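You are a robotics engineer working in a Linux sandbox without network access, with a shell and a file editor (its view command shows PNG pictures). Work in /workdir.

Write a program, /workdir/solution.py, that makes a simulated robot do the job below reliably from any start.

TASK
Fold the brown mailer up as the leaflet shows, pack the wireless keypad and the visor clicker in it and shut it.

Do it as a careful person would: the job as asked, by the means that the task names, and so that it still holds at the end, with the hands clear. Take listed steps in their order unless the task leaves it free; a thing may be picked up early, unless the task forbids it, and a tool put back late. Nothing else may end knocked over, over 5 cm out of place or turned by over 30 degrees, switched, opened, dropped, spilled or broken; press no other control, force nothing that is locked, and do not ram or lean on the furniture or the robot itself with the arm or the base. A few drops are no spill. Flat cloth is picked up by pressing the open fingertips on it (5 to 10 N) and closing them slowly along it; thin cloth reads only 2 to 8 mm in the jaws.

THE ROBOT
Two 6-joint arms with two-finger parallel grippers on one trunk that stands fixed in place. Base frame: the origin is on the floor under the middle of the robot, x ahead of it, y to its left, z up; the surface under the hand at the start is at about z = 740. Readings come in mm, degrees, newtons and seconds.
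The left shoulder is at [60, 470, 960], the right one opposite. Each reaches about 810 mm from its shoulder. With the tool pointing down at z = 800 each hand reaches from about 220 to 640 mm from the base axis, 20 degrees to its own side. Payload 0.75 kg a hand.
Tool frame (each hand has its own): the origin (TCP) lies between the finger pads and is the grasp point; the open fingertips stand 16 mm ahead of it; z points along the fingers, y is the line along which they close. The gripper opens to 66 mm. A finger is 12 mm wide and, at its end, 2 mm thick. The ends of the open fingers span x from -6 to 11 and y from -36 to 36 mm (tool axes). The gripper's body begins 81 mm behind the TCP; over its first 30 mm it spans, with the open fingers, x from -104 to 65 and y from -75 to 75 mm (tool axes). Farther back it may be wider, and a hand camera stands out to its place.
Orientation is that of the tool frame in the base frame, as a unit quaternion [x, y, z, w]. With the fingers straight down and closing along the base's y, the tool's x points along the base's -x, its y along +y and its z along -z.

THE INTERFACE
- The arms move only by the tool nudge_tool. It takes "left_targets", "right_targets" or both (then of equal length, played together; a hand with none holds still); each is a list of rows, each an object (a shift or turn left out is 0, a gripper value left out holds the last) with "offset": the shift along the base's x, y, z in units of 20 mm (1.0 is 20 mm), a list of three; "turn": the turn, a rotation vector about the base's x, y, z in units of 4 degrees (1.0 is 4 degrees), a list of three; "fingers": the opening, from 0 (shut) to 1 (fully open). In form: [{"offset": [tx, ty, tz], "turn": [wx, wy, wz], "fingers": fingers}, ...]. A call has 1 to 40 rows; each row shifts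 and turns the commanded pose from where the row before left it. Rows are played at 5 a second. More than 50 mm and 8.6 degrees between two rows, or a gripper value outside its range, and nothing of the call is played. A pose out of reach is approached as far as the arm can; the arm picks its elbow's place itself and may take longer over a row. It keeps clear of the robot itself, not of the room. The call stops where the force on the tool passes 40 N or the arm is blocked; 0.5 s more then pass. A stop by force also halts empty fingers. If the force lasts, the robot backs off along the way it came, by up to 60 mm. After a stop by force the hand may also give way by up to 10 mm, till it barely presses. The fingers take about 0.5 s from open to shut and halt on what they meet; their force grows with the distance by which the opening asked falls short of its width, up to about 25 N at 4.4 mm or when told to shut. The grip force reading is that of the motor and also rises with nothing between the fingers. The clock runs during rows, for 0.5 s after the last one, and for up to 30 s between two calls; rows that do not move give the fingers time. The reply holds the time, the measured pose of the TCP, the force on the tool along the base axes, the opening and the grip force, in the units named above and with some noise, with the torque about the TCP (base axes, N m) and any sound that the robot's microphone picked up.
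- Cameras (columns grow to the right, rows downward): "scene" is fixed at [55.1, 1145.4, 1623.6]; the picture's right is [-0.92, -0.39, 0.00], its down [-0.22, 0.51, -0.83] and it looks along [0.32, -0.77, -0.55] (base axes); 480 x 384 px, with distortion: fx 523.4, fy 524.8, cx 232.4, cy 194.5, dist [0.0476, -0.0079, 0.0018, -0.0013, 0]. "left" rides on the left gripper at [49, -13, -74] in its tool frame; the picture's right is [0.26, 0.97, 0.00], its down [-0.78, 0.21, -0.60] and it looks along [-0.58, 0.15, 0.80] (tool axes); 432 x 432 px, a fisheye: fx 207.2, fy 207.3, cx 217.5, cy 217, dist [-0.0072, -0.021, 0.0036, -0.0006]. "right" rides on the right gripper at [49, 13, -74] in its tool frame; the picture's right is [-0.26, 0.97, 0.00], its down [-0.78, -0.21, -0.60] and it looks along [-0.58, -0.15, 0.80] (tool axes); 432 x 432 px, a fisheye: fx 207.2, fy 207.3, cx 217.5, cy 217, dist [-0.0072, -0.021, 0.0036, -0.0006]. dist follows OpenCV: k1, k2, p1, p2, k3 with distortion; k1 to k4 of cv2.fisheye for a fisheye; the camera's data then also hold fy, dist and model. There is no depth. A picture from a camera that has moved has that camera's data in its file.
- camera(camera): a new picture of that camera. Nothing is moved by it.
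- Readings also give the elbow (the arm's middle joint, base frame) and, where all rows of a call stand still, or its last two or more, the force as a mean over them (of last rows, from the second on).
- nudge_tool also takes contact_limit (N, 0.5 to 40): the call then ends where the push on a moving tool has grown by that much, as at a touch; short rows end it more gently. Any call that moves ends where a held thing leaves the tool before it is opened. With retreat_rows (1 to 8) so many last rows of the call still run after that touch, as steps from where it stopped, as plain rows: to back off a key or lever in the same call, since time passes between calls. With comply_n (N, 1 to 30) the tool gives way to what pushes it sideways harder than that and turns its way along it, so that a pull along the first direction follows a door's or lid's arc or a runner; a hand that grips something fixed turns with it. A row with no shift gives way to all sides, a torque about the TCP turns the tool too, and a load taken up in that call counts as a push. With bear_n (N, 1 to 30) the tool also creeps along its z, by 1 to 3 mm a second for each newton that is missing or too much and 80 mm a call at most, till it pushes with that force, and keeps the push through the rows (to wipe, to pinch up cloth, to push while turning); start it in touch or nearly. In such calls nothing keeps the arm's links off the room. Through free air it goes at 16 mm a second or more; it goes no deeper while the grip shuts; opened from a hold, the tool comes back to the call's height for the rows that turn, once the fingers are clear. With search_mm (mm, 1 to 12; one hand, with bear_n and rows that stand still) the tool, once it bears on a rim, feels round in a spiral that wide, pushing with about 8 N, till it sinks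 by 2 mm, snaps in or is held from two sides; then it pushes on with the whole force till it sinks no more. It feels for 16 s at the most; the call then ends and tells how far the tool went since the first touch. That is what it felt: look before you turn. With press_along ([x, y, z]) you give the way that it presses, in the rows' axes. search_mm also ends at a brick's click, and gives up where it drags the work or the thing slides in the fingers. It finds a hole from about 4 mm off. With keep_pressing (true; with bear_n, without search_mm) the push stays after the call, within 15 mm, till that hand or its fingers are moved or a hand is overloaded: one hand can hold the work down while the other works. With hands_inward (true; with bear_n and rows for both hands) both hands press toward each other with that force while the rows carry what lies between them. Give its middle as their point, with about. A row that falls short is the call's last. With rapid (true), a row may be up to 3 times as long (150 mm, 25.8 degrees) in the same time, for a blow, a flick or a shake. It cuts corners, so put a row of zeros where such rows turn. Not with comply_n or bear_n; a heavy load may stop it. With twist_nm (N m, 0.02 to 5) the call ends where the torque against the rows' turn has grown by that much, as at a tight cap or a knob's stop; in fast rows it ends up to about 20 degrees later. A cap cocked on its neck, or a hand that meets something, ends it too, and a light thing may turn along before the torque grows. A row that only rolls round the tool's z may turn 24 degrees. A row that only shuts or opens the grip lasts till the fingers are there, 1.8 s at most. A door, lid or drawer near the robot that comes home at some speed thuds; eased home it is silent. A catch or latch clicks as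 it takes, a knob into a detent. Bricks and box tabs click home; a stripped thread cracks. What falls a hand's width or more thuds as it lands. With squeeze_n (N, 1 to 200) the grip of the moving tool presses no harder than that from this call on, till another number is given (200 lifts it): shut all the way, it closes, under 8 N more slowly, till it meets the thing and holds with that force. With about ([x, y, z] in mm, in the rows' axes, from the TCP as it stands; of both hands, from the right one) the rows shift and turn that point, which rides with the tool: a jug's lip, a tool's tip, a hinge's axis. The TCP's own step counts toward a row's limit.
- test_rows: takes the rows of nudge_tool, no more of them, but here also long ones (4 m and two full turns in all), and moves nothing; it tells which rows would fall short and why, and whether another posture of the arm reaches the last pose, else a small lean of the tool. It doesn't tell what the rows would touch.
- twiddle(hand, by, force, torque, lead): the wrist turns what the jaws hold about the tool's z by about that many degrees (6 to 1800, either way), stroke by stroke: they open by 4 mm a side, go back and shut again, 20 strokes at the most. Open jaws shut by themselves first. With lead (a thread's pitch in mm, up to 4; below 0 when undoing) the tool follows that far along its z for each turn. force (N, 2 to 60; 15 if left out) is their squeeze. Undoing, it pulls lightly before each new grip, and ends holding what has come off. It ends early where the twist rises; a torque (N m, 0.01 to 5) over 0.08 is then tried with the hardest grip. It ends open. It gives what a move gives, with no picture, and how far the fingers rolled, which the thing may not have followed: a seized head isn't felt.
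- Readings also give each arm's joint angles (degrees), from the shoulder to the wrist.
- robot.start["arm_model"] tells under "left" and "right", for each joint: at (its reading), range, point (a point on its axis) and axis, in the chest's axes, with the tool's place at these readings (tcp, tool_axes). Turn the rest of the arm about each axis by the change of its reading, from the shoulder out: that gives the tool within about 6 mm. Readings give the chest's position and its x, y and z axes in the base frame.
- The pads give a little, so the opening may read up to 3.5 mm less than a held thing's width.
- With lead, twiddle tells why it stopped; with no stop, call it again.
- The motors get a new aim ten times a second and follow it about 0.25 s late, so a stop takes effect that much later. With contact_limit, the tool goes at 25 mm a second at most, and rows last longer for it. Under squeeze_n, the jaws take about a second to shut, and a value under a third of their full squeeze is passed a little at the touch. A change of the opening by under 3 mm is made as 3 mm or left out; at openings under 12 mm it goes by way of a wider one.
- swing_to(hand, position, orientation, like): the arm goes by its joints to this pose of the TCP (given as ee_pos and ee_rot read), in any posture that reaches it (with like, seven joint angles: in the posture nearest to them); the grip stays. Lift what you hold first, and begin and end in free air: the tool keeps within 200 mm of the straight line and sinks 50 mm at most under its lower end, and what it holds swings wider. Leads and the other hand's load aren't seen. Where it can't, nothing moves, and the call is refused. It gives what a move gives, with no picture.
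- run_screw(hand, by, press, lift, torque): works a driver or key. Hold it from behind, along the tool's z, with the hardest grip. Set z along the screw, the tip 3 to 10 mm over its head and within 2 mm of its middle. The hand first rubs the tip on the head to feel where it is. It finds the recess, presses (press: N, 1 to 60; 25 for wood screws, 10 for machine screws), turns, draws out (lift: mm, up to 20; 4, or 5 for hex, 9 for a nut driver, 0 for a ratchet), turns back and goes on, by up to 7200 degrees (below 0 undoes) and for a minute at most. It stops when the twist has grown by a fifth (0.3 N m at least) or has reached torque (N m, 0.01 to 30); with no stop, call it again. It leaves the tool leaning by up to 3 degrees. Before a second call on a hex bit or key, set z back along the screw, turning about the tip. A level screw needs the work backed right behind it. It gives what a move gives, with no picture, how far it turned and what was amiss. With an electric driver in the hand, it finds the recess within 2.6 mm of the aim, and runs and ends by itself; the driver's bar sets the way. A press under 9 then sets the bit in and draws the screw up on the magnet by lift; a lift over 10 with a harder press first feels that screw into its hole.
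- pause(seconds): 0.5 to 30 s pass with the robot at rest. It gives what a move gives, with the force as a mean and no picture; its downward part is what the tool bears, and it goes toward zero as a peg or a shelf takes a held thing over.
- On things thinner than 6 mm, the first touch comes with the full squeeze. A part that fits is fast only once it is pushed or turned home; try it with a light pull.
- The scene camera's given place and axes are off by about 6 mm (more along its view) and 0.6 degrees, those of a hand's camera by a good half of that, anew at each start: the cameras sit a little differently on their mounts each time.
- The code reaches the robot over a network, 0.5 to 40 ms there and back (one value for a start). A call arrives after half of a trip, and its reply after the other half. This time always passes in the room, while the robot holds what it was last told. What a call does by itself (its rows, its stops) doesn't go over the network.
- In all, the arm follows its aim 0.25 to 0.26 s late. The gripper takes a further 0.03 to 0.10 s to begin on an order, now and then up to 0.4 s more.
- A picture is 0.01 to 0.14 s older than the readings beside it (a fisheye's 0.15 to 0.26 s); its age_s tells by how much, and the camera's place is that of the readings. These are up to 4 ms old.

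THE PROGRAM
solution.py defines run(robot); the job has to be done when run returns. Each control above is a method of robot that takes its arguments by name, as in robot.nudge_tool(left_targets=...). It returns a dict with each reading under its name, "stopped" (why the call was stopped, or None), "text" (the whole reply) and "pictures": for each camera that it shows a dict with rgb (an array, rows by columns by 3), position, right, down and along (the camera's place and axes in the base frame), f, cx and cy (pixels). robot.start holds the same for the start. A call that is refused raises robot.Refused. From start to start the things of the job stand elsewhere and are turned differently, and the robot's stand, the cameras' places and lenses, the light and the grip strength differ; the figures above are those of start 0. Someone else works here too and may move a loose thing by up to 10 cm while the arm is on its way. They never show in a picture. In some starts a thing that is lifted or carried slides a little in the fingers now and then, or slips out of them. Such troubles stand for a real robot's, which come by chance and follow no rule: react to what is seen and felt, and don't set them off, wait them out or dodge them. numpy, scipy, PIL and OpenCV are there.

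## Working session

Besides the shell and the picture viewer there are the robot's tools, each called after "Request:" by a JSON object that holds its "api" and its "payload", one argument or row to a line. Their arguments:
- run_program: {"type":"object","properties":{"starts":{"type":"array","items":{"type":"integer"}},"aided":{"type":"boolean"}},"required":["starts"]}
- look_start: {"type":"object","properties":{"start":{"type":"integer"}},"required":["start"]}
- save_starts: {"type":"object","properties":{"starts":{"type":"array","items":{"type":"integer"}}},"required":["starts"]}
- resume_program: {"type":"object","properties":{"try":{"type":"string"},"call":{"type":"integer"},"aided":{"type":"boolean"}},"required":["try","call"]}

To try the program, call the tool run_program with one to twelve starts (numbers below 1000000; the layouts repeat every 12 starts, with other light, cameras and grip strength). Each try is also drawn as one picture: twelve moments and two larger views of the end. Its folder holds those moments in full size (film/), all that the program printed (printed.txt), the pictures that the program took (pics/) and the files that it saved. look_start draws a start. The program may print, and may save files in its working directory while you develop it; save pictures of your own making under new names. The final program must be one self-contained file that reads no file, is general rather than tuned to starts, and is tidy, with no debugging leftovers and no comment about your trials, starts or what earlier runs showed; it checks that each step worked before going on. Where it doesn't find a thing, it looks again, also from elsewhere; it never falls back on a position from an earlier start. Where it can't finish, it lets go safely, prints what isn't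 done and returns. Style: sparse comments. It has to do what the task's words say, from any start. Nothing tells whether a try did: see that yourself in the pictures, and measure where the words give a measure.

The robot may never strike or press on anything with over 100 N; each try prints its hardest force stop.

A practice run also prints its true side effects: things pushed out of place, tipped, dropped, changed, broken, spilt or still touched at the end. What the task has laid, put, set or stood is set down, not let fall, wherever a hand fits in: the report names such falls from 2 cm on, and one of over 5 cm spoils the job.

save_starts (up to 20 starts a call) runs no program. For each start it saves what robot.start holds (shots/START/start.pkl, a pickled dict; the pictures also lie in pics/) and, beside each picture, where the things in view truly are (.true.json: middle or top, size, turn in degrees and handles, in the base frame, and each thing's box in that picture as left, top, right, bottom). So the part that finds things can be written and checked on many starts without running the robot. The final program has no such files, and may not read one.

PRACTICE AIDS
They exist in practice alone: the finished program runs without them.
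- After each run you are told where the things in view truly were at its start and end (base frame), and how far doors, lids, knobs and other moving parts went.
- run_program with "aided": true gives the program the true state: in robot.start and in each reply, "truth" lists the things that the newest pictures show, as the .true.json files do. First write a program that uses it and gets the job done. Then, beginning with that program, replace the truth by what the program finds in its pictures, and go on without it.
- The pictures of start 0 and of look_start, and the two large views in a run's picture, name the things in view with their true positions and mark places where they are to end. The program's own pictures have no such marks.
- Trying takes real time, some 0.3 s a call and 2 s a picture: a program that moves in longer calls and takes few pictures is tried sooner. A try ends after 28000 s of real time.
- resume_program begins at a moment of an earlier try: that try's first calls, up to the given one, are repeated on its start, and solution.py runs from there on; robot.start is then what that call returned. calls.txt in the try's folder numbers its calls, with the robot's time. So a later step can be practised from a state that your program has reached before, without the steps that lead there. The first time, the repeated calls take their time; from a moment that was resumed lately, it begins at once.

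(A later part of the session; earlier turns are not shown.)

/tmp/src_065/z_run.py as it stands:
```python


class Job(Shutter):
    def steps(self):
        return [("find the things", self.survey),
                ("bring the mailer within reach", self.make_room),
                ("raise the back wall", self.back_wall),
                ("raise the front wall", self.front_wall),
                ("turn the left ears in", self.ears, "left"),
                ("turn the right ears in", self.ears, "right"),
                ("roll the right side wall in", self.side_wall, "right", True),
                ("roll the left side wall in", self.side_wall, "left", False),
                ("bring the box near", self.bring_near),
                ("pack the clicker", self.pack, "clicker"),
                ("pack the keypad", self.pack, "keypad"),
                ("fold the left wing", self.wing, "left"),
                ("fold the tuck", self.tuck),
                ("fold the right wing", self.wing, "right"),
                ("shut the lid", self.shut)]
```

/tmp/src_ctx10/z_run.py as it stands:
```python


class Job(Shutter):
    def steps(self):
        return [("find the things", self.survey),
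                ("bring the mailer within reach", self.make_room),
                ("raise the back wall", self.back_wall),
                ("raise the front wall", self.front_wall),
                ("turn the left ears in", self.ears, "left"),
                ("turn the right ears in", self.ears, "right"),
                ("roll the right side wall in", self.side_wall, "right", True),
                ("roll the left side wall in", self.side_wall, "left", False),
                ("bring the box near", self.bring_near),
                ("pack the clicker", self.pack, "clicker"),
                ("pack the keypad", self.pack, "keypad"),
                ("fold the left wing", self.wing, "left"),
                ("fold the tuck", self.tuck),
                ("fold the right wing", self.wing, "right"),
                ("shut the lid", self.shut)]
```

```bash
cd /workdir; cat src/m_shut.py src/z_run.py
```

```text
# ------------------------------------------- the wings, the tuck and the lid

def twist_pose(lid, tuck, slant, r=27.0, depth=25.0):
    """The right hand, coming from the side, with the tuck between its fingers."""
    F = unfold(np.eye(4), {"back": 90, "lid": lid, "tuck": tuck})["tuck"]
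    return F @ tip_at(np.array([72 - depth, 227 + r, CARD / 2]), aim((-cos(slant), -sin(slant), 0), (0, 0, -1)))


# The lid's and the tuck's angle, the tool's slant to the front and to the side, and the gap from its rear finger to the lid.
CLOSE = np.array([(0, 65, 0, 34, 30), (8, 85, 0, 32, 16), (20, 100, 2, 28, 10), (38, 113, 9, 23, 6), (58, 116, 21, 18, 3),
                  (71, 108, 29, 16, 0)], float)
SHUT_X = -20.0


def tip_corner(R):
    return np.array([8.0 if R[2, 0] < 0 else -3.0, 0, 16])


def corner_pose(lid, tuck, slant, pitch, gap, more=0.0, roll=0.0, r=31.0):
    """The pose and opening astride the tuck's crease, with one fingertip on the tuck and the other toward the lid."""
    F, across = unfold(np.eye(4), {"back": 90, "lid": lid, "tuck": tuck}), rot(0, slant)[:, 1]
    tip, face, R = at(F["tuck"], (SHUT_X, 227 + r, 0)), F["lid"][:3, 2], rot(0, slant) @ lean(pitch + more, 180, roll)
    opening = min((F["lid"][:3, 3] - tip) @ face / (across @ face) + gap, 66)
    return tip_at(tip + across * opening / 2, R, tip_corner(R)), opening


def lid_pose(lid, slant, opening, r, more=0.0, roll=0.0):
    """The hand with its rear fingertip on the lid."""
    R = rot(0, slant) @ lean(CLOSE[-1, 3] + more, 180, roll)
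    tip = at(unfold(np.eye(4), {"back": 90, "lid": lid})["lid"], (SHUT_X, 117.5 + r, 0))
    return tip_at(tip - rot(0, slant)[:, 1] * opening / 2, R, tip_corner(R))


class Shutter(Packer):
    """Steps six and seven of the leaflet."""

    def hold_box(self, hand, *creases):
        """Frees a hand to work on the lid while the other holds the floor beside the items."""
        self.begin(hand, "lid", *creases)
        if not self.hands[self.holder].holding:
            self.park(*HANDS)
            place = {"right": (35, -19, 30, 14, 193), "left": (-32, -16, 4, 90, 180)}[hand]
            self.hold(*place, 16, [(SIDE[hand] * x, y) for x, y in ((0, 0), (6, -3), (-5, 6), (13, -8))], [{"tuck": 116}] * ("tuck" in creases))
            self.see("lid", *creases)

    def tuck(self):
        H, hand, top = self.hands, "right", 116
        if self.angle("tuck") > 52:
            return
        self.hold_box(hand, "tuck")
        lid, first = self.angle("lid"), self.angle("tuck")
        slant, = self.choose(hand, stances((25, 18, 32, 10)), lambda s: [(twist_pose(0, a, s), {"tuck": a}) for a in (first, 60, top)], 3.0, ["tuck"])
        T = twist_pose(lid, first, slant)
        self.reach(hand, T @ pose((0, 0, -42)), (15, 0, 0), 40.0)
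        self.go(hand, [T])
        print('  tuck grip', H.grip(hand, 0.0))  # DEV
        self.go(hand, [twist_pose(lid * (1 - t), first + t * (top - first), slant) for t in np.linspace(0.1, 1, 14)])
        self.snap('twisted')  # DEV
        self.wait(CREEP)
        self.go(hand, [twist_pose(0, a, slant) for a in np.linspace(top, 68, 7)])
        H.grip(hand, 30.0)
        self.go(hand, [twist_pose(0, 68, slant) @ pose((0, 0, -55))])
        self.angles.update(lid=0.0, tuck=64.0)
        self.see("lid", "tuck")
        if self.angle("tuck") <= 52:
            raise Trouble("the tuck does not stay bent")

    def wing(self, hand):
        name, top = "right wing", 142
        if self.angles[hand + " wing"] > 74:
            return
        self.hold_box(hand, name)
        now, first = self.mirrored(self.angles), self.angle(name)

        def push(angle, *change):
            R = lean(*np.add((70, 206 - 0.3 * angle, 82), change))
            return behind({**now, name: angle}, name, (118, 166), R)

        def face(angle):
            return unfold(np.eye(4), {**now, name: angle})[name][:3, 2]

        change = self.choose(hand, stances((0, -10, 8), (0, -10, 10), (0, -30, 30)),
                             lambda *c: [(push(a, *c), {name: a}) for a in (first, 50, 100, top)], 0.0, [name], 1.0)
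        self.reach(hand, shifted(push(first, *change), -9 * face(first)), np.array([30, 0, 0]) - 3 * face(first))
        angles = np.linspace(first, top, 20)
        self.go(hand, [push(a, *change) for a in angles], 8, [face(a) * min(a / 15, 4) for a in angles])
        self.snap('wing')  # DEV
        self.wait(CREEP)
        self.go(hand, [push(a, *change) for a in np.linspace(top, 62, 9)] + [shifted(push(62, *change), (30, 0, 0))])
        self.angles[self.named(name)] = 84.0
        self.see(name, "lid", closely=True)
        if self.angle(name) <= 74:
            raise Trouble(f"the {hand} wing does not stay bent")

    def back_up(self):
        """Sets the holding hand's fingers behind the back wall, so that the box cannot slide away."""
        def plan(x, *stance):
            return [(behind({"back": 90}, "back", (x, HALF_Y + 42), lean(*stance)), {})]

        options = stances((-35, -45), (63, 55, 72), (-30, -24, -18), (-45, 45, 0))
        T = plan(*self.choose(self.holder, options, plan, 0.0, ["back"]))[0][0]
        self.reach(self.holder, shifted(T, (0, 7, 0)), (-15, 12, 12))
        self.go(self.holder, [shifted(T, (0, 1, 0))])

    def close(self):
        """Guides the tuck in behind the front wall with one finger, then presses the lid home with the other."""
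        H, hand = self.hands, self.worker
        table = CLOSE.copy()
        table[0, 1] = self.angle("tuck")
        table[:, 0] = np.maximum(table[:, 0], self.angle("lid"))
        table[1:, 2:4] = [[np.interp(lid, CLOSE[:, 0], column) for column in CLOSE.T[2:4]] for lid in table[1:, 0]]
        rows = [row_at(table, u) for u in np.linspace(0, 5, 21)]

        def plan(*stance):
            return [(corner_pose(*row, *stance)[0], {"lid": row[0], "tuck": row[1]}) for row in rows[::4]]

        stance = self.choose(hand, stances((0, 7, -7), (0, 180)), plan, 44.0, ["lid", "tuck"], 0.0)
        poses, openings = zip(*[corner_pose(*row, *stance) for row in rows])
        self.reach(hand, shifted(poses[0], 8 * UP), 20 * UP, openings[0])
        for a, b in ((0, 9), (9, 17), (17, 21)):
            self.trace(hand, poses[a:b], openings[a:b])
            self.snap('shut')  # DEV
        lid, _, slant = rows[-1][:3]
        tip = at(poses[-1], tip_corner(poses[-1][:3, :3])) + rot(0, slant)[:, 1] * openings[-1] / 2
        r = norm(tip[1:] - (HALF_Y, WALL + CARD / 2))
        rows = np.linspace((lid, slant, openings[-1]), (lid + 5, 0, 66), 6)[1:]
        self.trace(hand, [lid_pose(*row, r, *stance) for row in rows], list(rows[:, 2]))
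        self.snap('handed')  # DEV
        self.trace(hand, [lid_pose(a, 0, 66, r, *stance) for a in np.linspace(lid + 8, 94, 4)], most=12)
        self.snap('pressed')  # DEV
        self.wait(12)
        self.snap('waited')  # DEV
        self.go(hand, [shifted(self.planned(H[hand].target), 70 * UP)])
        self.angles.update(lid=90.0, tuck=90.0)

    def shut(self):
        self.park(*HANDS)
        self.begin("left" if self.spot[1, 3] > -25 else "right", "lid", "tuck")
        self.see("lid", "tuck")
        self.back_up()
        self.close()
        self.go(self.holder, [shifted(self.planned(self.hands[self.holder].target), (-15, 20, 25))])
        self.park(*HANDS)
        self.wait(10)
        self.see("lid", "tuck", closely=True)
        if self.angle("lid") < 86:
            raise Trouble("the lid does not stay shut")


# ----------------------------------------------------------- the whole job

class Job(Shutter):
    """The steps in their order, each tried again if it fails."""

    def steps(self):
        return [("find the things", self.survey),
                ("bring the mailer within reach", self.make_room),
                ("raise the back wall", self.back_wall),
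                ("raise the front wall", self.front_wall),
                ("turn the left ears in", self.ears, "left"),
                ("turn the right ears in", self.ears, "right"),
                ("roll the right side wall in", self.side_wall, "right"),
                ("roll the left side wall in", self.side_wall, "left"),
                ("bring the box near", self.bring_near),
                ("pack the clicker", self.pack, "clicker"),
                ("pack the keypad", self.pack, "keypad"),
                ("fold the left wing", self.wing, "left"),
                ("fold the tuck", self.tuck),
                ("fold the right wing", self.wing, "right"),
                ("shut the lid", self.shut)]

    def back_off(self, hand):
        """Lets go of the card and draws a hand back the roomiest way."""
        H, arm = self.hands, self.hands[hand]
        H.press(hand, 0)
        pinching = not arm.load and arm.opening < arm.width - 1
        H.grip(hand, min(arm.width + 25, 66) if pinching else arm.opening, squeeze_n=200)
        room, card, T = self.room(hand), card_points(self.frames()), arm.target

        def gap(way):
            path = [arm.solve(shifted(T, far * way)) for far in (12, 25, 50)]
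            return -np.inf if any(q is None for q in path) else sum(min(room(p), gap_to(p, card)) for p in (arm_parts(arm, q) for q in path))

        ways = [unit(a * UP - b * T[:3, 2] + c * SIDE[hand] * self.M[:3, 0]) for a, b, c in ((0, 1, 0), (1, 1, 0), (1, 0, 0), (1, 1, 1), (0.3, 0, 1))]
        H.move(hand, shifted(T, 50 * max(ways, key=gap)), 8)

    def recover(self):
        """Frees the hands, whatever they were doing, and looks at the mailer anew."""
        H = self.hands
        if self.table is None:
            return
        for hand in sorted(HANDS, key=lambda h: h != self.worker):
            if H[hand].target[2, 3] < TABLE + 200 or gap_to(arm_parts(H[hand], H[hand].goal), card_points(self.frames())) < 15:
                self.back_off(hand)
        creases = [self.named(name) for name in self.bending]
        if self.spot is not None:
            try:
                self.see(*creases, doubt=35.0, parked=False)
            except Trouble as trouble:
                print("Looking again:", trouble)
        for hand in HANDS:
            if H[hand].load:
                self.put_down(hand)
        self.park(*HANDS)
        if self.spot is not None:
            self.see(*creases, closely=True, doubt=35.0)

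    def attempt(self, what, step, *args):
        """Returns whether a step could be done."""
        for tries in range(6):
            try:
                if tries:
                    self.recover()
                step(*args)
                return True
            except (Trouble, self.hands.robot.Refused) as trouble:
                print(f"Trying to {what}: {trouble}")
                self.failed(trouble)  # DEV
        return False

    def work(self):
        steps = self.steps()
        while steps and self.attempt(*steps[0]):
            del steps[0]
        if steps:
            self.attempt("let go", self.recover)
            print("Not done:", "; ".join(what for what, *_ in steps))
        else:
            print("The keypad and the clicker are packed and the mailer is shut.")


def run(robot):
    Job(Hands(robot)).work()
```

```bash
cd /workdir; cat src/h_touch.py src/j_look.py
```

```text
# ------------------------------------------------------ touching the card
# Strokes are planned in the mailer's frame as if the right hand worked and the left one held.

def finger_tip(R, opening, way):
    """The pad's end of the finger that stands farthest along a way."""
    return TIP + (0, opening / 2 * np.sign(R[:, 1] @ way), 0)


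def arc_point(crease, way, angle, r):
    return np.asarray(crease, float) + r * (cos(angle) * np.asarray(way, float) + sin(angle) * UP)


def row_at(table, u):
    return [np.interp(u, np.arange(len(table)), column) for column in table.T]


class Folder(World):
    """Reaching for the card, holding it and pushing it."""

    worker, holder = "right", "left"

    def employ(self, hand):
        self.worker, self.holder = hand, OTHER[hand]

    @property
    def frame(self):
        return self.M @ np.diag([SIDE[self.worker], 1, 1, 1])

    def placed(self, T):
        return self.frame @ T @ np.diag([1, SIDE[self.worker], 1, 1])

    def planned(self, T):
        return inv(self.frame) @ T @ np.diag([1, SIDE[self.worker], 1, 1])

    def named(self, name):
        side, _, rest = name.partition(" ")
        return OTHER[side] + " " + rest if rest and self.worker == "left" else name

    def mirrored(self, angles):
        return {self.named(name): angle for name, angle in angles.items()}

    def angle(self, name):
        return self.angles.get(self.named(name), 0.0)

    def rate(self, hand, steps, opening=0.0, touch=(), room=None):
        """The least clearance along steps of (pose, crease angles); the fingers may meet the touched panels."""
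        arm, room, worst, last = self.hands[hand], room or self.room(hand), FAR, None
        touch = [self.named(name) for name in touch]
        path = [arm.solve(self.placed(T), 3) for T, _ in steps]
        for q, (_, angles) in zip(path, steps):
            if q is None or last is not None and np.abs(q - last).max() > 170:
                return -np.inf
            parts, frames, last = arm_parts(arm, q, opening), self.frames(**self.mirrored(angles)), q
            worst = min(worst, room(parts), gap_to(parts[:2], card_points(frames, touch)) + 3,
                        gap_to(parts[2:7], card_points(frames)) - 3, q[4], 1.5 * (163 - q[2]), 3 * (q[2] - 17))
        return worst

    def choose(self, hand, options, plan, opening=0.0, touch=(), enough=3.0):
        """The first option whose plan leaves enough room, or else the roomiest."""
        room, best, most = self.room(hand), None, -7.0
        for option in options:
            gap = self.rate(hand, plan(*option), opening, touch, room)
            if gap > most:
                best, most = option, gap
            if gap >= enough:
                break
        if best is None:
            raise Trouble(f"the {hand} hand has no room")
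        if best != options[0] or most < enough: print('  choose', hand, best, round(most, 1))  # DEV
        return best

    def reach(self, hand, T, back, opening=0.0):
        """Brings a hand exactly to a pose, from a little way back."""
        H = self.hands
        if H[hand].opening != opening:
            if H.grip(hand, opening) > opening + 1.7 and not opening:
                raise Trouble(f"the {hand} hand has caught something")
        self.travel(hand, H.joint_path(hand, [self.placed(shifted(T, back))])[0])
        H.move(hand, self.placed(T), 8)
        H.settle(hand)

    def go(self, hand, poses, step=8.0, forces=None, openings=None, brace=0.0):
        """Moves through poses, with a force exerted and an opening at each. The other hand may brace against it."""
        H, path, extras = self.hands, [], [np.r_[self.hands[hand].push, self.hands[hand].opening]]
        for i, T in enumerate(poses):
            line = H.line(hand, self.placed(T), step, path[-1] if path else None)
            path += line
            extra = np.r_[self.frame[:3, :3] @ (np.zeros(3) if forces is None else forces[i]),
                          H[hand].opening if openings is None else openings[i]]
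            extras += list(np.linspace(extras[-1], extra, len(line) + 1)[1:])
        extras = np.array(extras[1:])
        paths, pushes, mate = {hand: H.joint_path(hand, path)}, {hand: extras[:, :3]}, H[OTHER[hand]]
        if brace:
            paths[mate.hand], pushes[mate.hand] = [mate.goal] * len(path), mate.push * UP - brace * extras[:, :3] * (1, 1, 0)
        H.run(paths, 1, pushes, openings={hand: extras[:, 3]})

    def trace(self, hand, poses, openings=None, most=16.0):
        """Moves through poses one by one, pushing as hard as it takes to keep up with them."""
        arm = self.hands[hand]
        force = self.frame[:3, :3].T @ arm.push
        for i, T in enumerate(poses):
            for _ in range(3):
                arm.goal, arm.way = arm.q, np.zeros(6)
                self.go(hand, [T], 20, [force], openings and [openings[i]])
                miss = at(arm.target, TIP) - at(arm.T, TIP)
                force = force + 0.6 * self.frame[:3, :3].T @ arm.stiffness() @ miss
                force *= min(1, most / (norm(force) + 1e-9))
                if norm(miss) < 3.5:
                    break
            if _ == 2: print('   trace', i, self.frame[:3, :3].T @ miss, force)  # DEV

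    def bear(self, hand, T, newtons, back=(0, 0, 30)):
        """Sets the shut fingers on something and presses down."""
        self.reach(hand, shifted(T, 5 * UP), back)
        if not self.hands.touch(hand):
            raise Trouble(f"the {hand} hand does not feel what it is to press")
        self.hands.press(hand, newtons, True)

    def hold(self, x, y, tilt, toward, roll, newtons=19, shifts=((0, 0),), later=()):
        """Holds the mailer down by its floor, clear of where its flaps are now and will be later."""
        def plan(shift, *stance):
            return [(tip_against(np.array([x + shift[0], y + shift[1], CARD]), -UP, lean(*stance)), angles) for angles in ({}, *later)]

        options = stances(shifts, (tilt, tilt + 5, tilt - 5), (toward, toward - 10, toward + 10), (roll, roll - 15, roll + 15))
        self.bear(self.holder, plan(*self.choose(self.holder, options, plan, 0.0, ["floor"]))[0][0], newtons)

    def let_go(self, hand):
        self.hands.press(hand, 0)
        self.hands.move(hand, shifted(self.hands[hand].target, 25 * UP), 8)

    def park(self, *hands):
        for hand in sorted(hands, key=lambda h: self.hands[h].push.any()):
            if self.hands[hand].push.any():
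                self.let_go(hand)
            self.look_from(hand, self.lookout(hand))

    def look_from(self, hand, q):
        arm = self.hands[hand]
        if np.abs(arm.goal - q).max() > 4 or arm.lost:
            self.travel(hand, q, still=1)
        if arm.opening < 66 and not arm.load:
            self.hands.grip(hand, 66.0)

    def fingertip(self, hand, way):
        T = self.planned(self.hands[hand].T)
        return at(T, finger_tip(T[:3, :3], self.hands[hand].opening, way))

    def hook(self, crease, way, length, top, stance, preload):
        """Lifts a flap off the table by the friction of a finger's pad on its edge, and lets it go again."""
        H, hand, way = self.hands, self.worker, np.asarray(way, float)
        self.reach(hand, hook_pose(crease, way, stance, 0, length + 4, 7), 35 * UP, 66.0)
        down = 6 * UP * H.touch(hand, most=14)
        z = max(self.fingertip(hand, way)[2], -4)
        toward = (self.fingertip(self.holder, way) - self.fingertip(hand, way)) * (1, 1, 0)
        skew = toward / abs(toward @ way) + way  # a push straight at the holding hand does not turn the mailer
        self.go(hand, [hook_pose(crease, way, stance, 0, r, z) for r in (length + 1, length - 2)], 2,
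                [-down - 3 * way, -down + 15 * (skew - way)], brace=0.4)
        r = np.clip((self.fingertip(hand, way) - crease) @ way, length - 6, length + 2)
        angles = np.r_[np.degrees(np.array([0, 1.5, 3]) / length), np.linspace(350 / length, top, 8)]
        loads = [np.interp(a, (0, 8, 25, 60), (14, preload, preload, 0.45 * preload)) for a in angles]
        self.go(hand, [hook_pose(crease, way, stance, a, r, z) for a in angles], 6,
                [arc_point(0, way, a, -f) + f * cos(a) * skew + arc_point(0, way, a + 90, a / 18) for a, f in zip(angles, loads)], brace=0.5)
        p = self.fingertip(hand, way) - crease; print(f'  hook z {z:.1f} in {r - length:.1f} up {np.hypot(p @ way, p[2] - z) - length:.1f}', down[2])  # DEV
        T = hook_pose(crease, way, stance, 30, length + 26, z, 10)
        self.go(hand, [hook_pose(crease, way, stance, top, length + 7, z), T, shifted(T, 45 * UP)], brace=1.0)


FINGERS = surface([(Solid(*FINGER.slices, step=2.0), T) for _, T in hand_parts(np.eye(4), 0)[:2]])


def behind(angles, name, xy, R):
    """The pose in which the shut fingers, their tip at a place of the blank, meet a panel's outer face."""
    F = unfold(np.eye(4), angles)[name]
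    T = tip_at(at(F, (*xy, 0)), R)
    P = at(inv(F) @ T, FINGERS)
    return shifted(T, -F[:3, 2] * P[depth_in(PANELS[name][3], P[:, :2]) > 0, 2].max(initial=0))


def behind_edge(angle, length, pitch, depth):
    """The angle and radius of a fingertip whose face, at a pitch, bears on a flap's edge."""
    slant = min(angle + pitch, 90)
    r, lag = length - 3 - depth * sin(slant), depth * cos(slant) + CARD / 2
    return angle - heading((r, lag)), np.hypot(r, lag)


def shove_pose(crease, way, stance, angle, length, pitch=14.0, depth=14.0, opening=66.0):
    """The open hand with its outer finger behind a flap's edge."""
    return hook_pose(crease, way, stance, *behind_edge(angle, length, pitch, depth), CARD / 2, pitch, opening)


def hook_pose(crease, way, stance, angle, r, z=0.0, pitch=None, opening=66.0):
    """The open hand with its outer fingertip on an arc round a crease. A stance is a lean along the crease and a roll."""
    sideways, roll = stance
    pitch = 9 + 0.35 * min(angle, 32) if pitch is None else pitch
    R = turn(np.cross(UP, way) * pitch) @ turn(np.multiply(way, sideways)) @ lean(0, heading(np.negative(way)), roll)
    return tip_at(arc_point(crease, way, angle, r) + z * UP, R, finger_tip(R, opening, way))


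# The back wall's angle: the fork's slope against it, its slant toward the lid and how far its roll trails.
FORK = np.array([(0, 30, 0, 0), (10, 30, 0, 9), (20, 27, 0, 6), (40, 20, 8, 5), (60, 10, 14, 5), (70, 3, 18, 2),
                 (85, -6, 21, 0), (105, -8, 22, 3), (112, -8, 23, 7), (132, -13, 28, 33)], float)


def fork_pose(angle, opening=66.0, x=74.0, r=45.0):
    """The right hand, coming from the side, with one finger under the back wall."""
    slope, slant, trail = [np.interp(angle, FORK[:, 0], column) for column in FORK.T[1:]]
    along, face, across = [arc_point(0, (0, 1, 0), angle + a, 1) for a in (0, 90, 90 - trail)]
    R = aim(-cos(slope) * (sin(slant) * along + (cos(slant), 0, 0)) - sin(slope) * face, across)
    return tip_at(r * along - CARD / 2 * face + (x, HALF_Y, CARD / 2), R, finger_tip(R, opening, -face))


SIDE_CREASES = ("right outer", "right top", "right inner")

# The side wall's three creases, the tool's tilt, and the room left behind the outer wall.
RAISE = np.array([(0, 2, 10, 30), (15, 6, 25, 30), (45, 6, 25, 33), (70, 6, 25, 36), (90, 6, 25, 40)], float)
CURL = np.array([(50, 2, 18, 48), (90, 4, 22, 45), (91, 14, 32, 42), (90, 45, 35, 38), (75, 70, 35, 34)], float)
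ROLL = np.array([(50, 42, 18, 14, 40), (68, 55, 30, 14, 22), (88, 75, 32, 12, 1), (90, 86, 36, 6, -3),
                 (90, 88, 48, 0, -3), (90, 90, 56, -5, 1)], float)


def side_angles(row):
    return dict(zip(SIDE_CREASES, row))


def edge_height(row):
    return np.dot((60.8, 7, 58.7), sin(np.cumsum(row[:3])))


def inner_face(row):
    return arc_point(0, (1, 0, 0), sum(row[:3]) + 90, 1)


def curl_pose(rise, top, inner, tilt, r=None, slant=0.0, roll=90.0, y=0.0):
    """The shut hand with its leading finger on the inner wall: on its face at a radius, or else behind its edge."""
    F, R = unfold(np.eye(4), side_angles((rise, top, inner)))["right inner"], rot(1, tilt) @ rot(0, slant) @ lean(0, 180, roll)
    out = R[:, 1] * np.sign(R[0, 1])
    if r:
        lead = at(F, (156.3 + r, y, 0))
    else:
        lead = arc_point(at(F, (156.3, y, CARD / 2)), (1, 0, 0), *behind_edge(rise + top + inner, 58.7, tilt - 21, 13))
    lead += out * 2 * (out @ F[:3, 2] < 0)
    lead[2] = max(lead[2], 5)
    return tip_at(lead, R)


def roll_pose(rise, top, inner, tilt, slack, r=48.0, slant=12.0, y=-8.0):
    """The pose and opening with one finger on the inner wall and the other behind the outer one."""
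    T, F = curl_pose(rise, top, inner, tilt, r, slant, -90, y), unfold(np.eye(4), side_angles([rise]))["right outer"]
    out = T[:3, 1] * np.sign(T[0, 1])
    opening = np.clip((F[:3, 3] - at(T, TIP)) @ F[:3, 2] / min(out @ F[:3, 2], -0.01) + slack, 0, 64)
    return shifted(T, out * opening / 2), opening


def ear_press_pose(back, R, r=40.0):
    """The shut fingers lying across the sloping edge of the far back ear."""
    edge = at(unfold(np.eye(4), {"back": back, "left back ear": 88})["left back ear"], (-85 - r, 132 - 0.625 * r, CARD / 2))
    return tip_at(edge + 5.5 * UP, R, TIP - (0, 0, 12))


# ---------------------------------------------------------- keeping track

SURVEY = np.array([(55, 8, 74, 0, 92, 55), (42, 0, 85, 0, 58, 25), (30, -3, 90, 0, 80, 30), (5, -3, 90, 0, 80, 5)], float)
BLOCKS = {name: Solid((0, -w / 2, w / 2, -l / 2, l / 2), (h, -w / 2, w / 2, -l / 2, l / 2), step=8.0)
          for name, ((w, l, h), _) in ITEMS.items()}


def showing_blank(views, place):
    """Those views whose cameras can be located against the flat blank."""
    frames, good = unfold(on_table(*place), {}), []
    for view in views:
        believed = view.T
        count, share = locate_camera(view, frames)
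        view.T = believed
        good += [view] * bool(count > 90 and share > 0.6)
    return good


class Watcher(Folder):
    """Finding the things and following the mailer's shape."""

    table, scene = None, None

    def look_round(self, shift=0.0):
        H, views = self.hands, []
        for q in SURVEY - (shift, 0, 0, 0, 0, shift):
            H.run({h: H.arc(h, q) for h in HANDS}, 2)
            views += [H.look(h) for h in HANDS]
        return views

    def calibrate_on(self, views, place):
        place, residual = calibrate(self.hands, showing_blank(views, place), place)
        for view in views:
            view.T = self.hands.camera_pose(view, self.hands[view.camera].error)
        self.M = on_table(*place)
        self.table, leaflet = find_table(views, self.M)
        self.obstacles["leaflet"] = ROUND_LEAFLET, leaflet
        return place, residual

    def survey(self):
        """Finds the blank, the table, the leaflet and the items, and calibrates the arms on the blank."""
        H = self.hands
        for h in HANDS:
            H.swing(h, np.r_[min(H[h].angles[0], 50), SURVEY[-1, 1:5], min(H[h].angles[5], 50)])
        for shift in (0, 8, 25):
            views = self.look_round(shift)
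            guesses = sorted(map(guess_blank, views[:6]), reverse=True)
            place = next((place for _, place in guesses if len(showing_blank(views, place)) >= 3), None)
            if place is None:
                continue
            place, _ = self.calibrate_on(views, place)
            for h in HANDS:
                room = self.room(h)
                for q in viewpoints(H[h], self.M, 9, lambda q: room(arm_parts(H[h], q)) > 24):
                    self.travel(h, q, 22)
                    H.send({h: [H[h].told]}, 1)
                    views.append(H.look(h))
                self.travel(h, PARK, 22)
            place, residual = self.calibrate_on(views, place)
            print('calibrated', place, round(residual, 2), len(views))  # DEV
            if residual < 0.55 and len(showing_blank(views[8:], place)) >= 11:
                for name in ITEMS:
                    self.note(name, find_item(name, views))
                return
        raise Trouble("the flat mailer is not to be seen")

    def note(self, name, place):
        self.obstacles.pop(name, None)
        if place is not None:
            self.obstacles[name] = BLOCKS[name], on_table(*place)

    def whereabouts(self, name):
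        """Where an item was last seen; if it is lost, it is sought all over the table."""
        for shift in (0, 20):
            if name not in self.obstacles:
                for h in HANDS:
                    self.travel(h, SURVEY[-1])
                self.note(name, find_item(name, self.look_round(shift)))
        if name not in self.obstacles:
            raise Trouble(f"the {name} is not to be seen")
        return self.obstacles[name][1]

    def views(self, closely=False):
        """Pictures from where the hands are and from the scene camera; closely, first from above the front."""
        H, views = self.hands, []
        if closely:
            self.look_from(self.worker, self.lookout(self.worker, 1))
            views.append(H.look(self.worker))
            self.park(self.worker)
        views += [H.look(h) for h in HANDS]
        if self.scene is not None:
            views.append(H.look("scene"))
            views[-1].T = self.scene
        things = list(self.obstacles.values()) + [(BLOCKS[name], self.M @ place) for name, place in self.contents.items()]
        for view in views:
            weigh(view, self.table, things)
        return views

    @property
    def state(self):
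        return np.array([*self.M[:2, 3], heading(self.M[:, 0])] + [self.angles.get(name, 0.0) for name in CREASES])

    def see_blank(self):
        """Finds the flat blank anew, and the scene camera's place by it."""
        self.scene, flat = None, np.zeros(len(CREASES))
        views, spread = self.views(), np.r_[10, 10, 5, flat + 0.1]
        fits = [fit_mailer(views, self.state, spread)]
        if fits[0][1] < 0.6:
            fits += [fit_mailer(views, np.r_[guess_blank(view)[1], flat], spread) for view in views]
        x, share = max(fits, key=lambda fit: fit[1])
        if share < 0.4:
            raise Trouble("the flat mailer is not to be seen")
        self.M = on_table(*x[:3])
        scene = self.hands.look("scene")
        count, share = locate_camera(scene, self.frames(), 12)
        self.scene = scene.T if count > 120 and share > 0.55 else None
        print('blank', self.M[:2, 3], round(heading(self.M[:, 0]), 1), 'scene', count, round(share, 2))  # DEV

    def see(self, *free, closely=False, doubt=18.0, parked=True):
        """Measures the mailer's place and its creases; the free ones may be far from where they are expected."""
        self.park(*[h for h in HANDS if parked and not self.hands[h].push.any()])
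        free = [self.named(name) for name in free]
        views, creases = self.views(closely), np.array([doubt if name in free else 3.0 for name in CREASES])
        x, share = fit_mailer(views, self.state, np.r_[5, 5, 2.5, creases])
        if share < 0.5:
            for spread in (np.r_[5, 5, 2.5, 2 * creases + 6], np.r_[18, 18, 8, creases], np.r_[45, 45, 16, creases]):
                x, share = max((x, share), fit_mailer(views, self.state, spread), key=lambda fit: fit[1])
        self.share = share  # DEV
        if share < 0.3:
            raise Trouble("the mailer is not to be seen")
        self.M, self.angles = on_table(*x[:3]), dict(zip(CREASES, x[3:]))

    def astray(self, target, mm=12.0, degrees=3.5):
        miss = inv(target) @ self.M
        return norm(miss[:2, 3]) > mm or abs(heading(miss[:, 0])) > degrees
```

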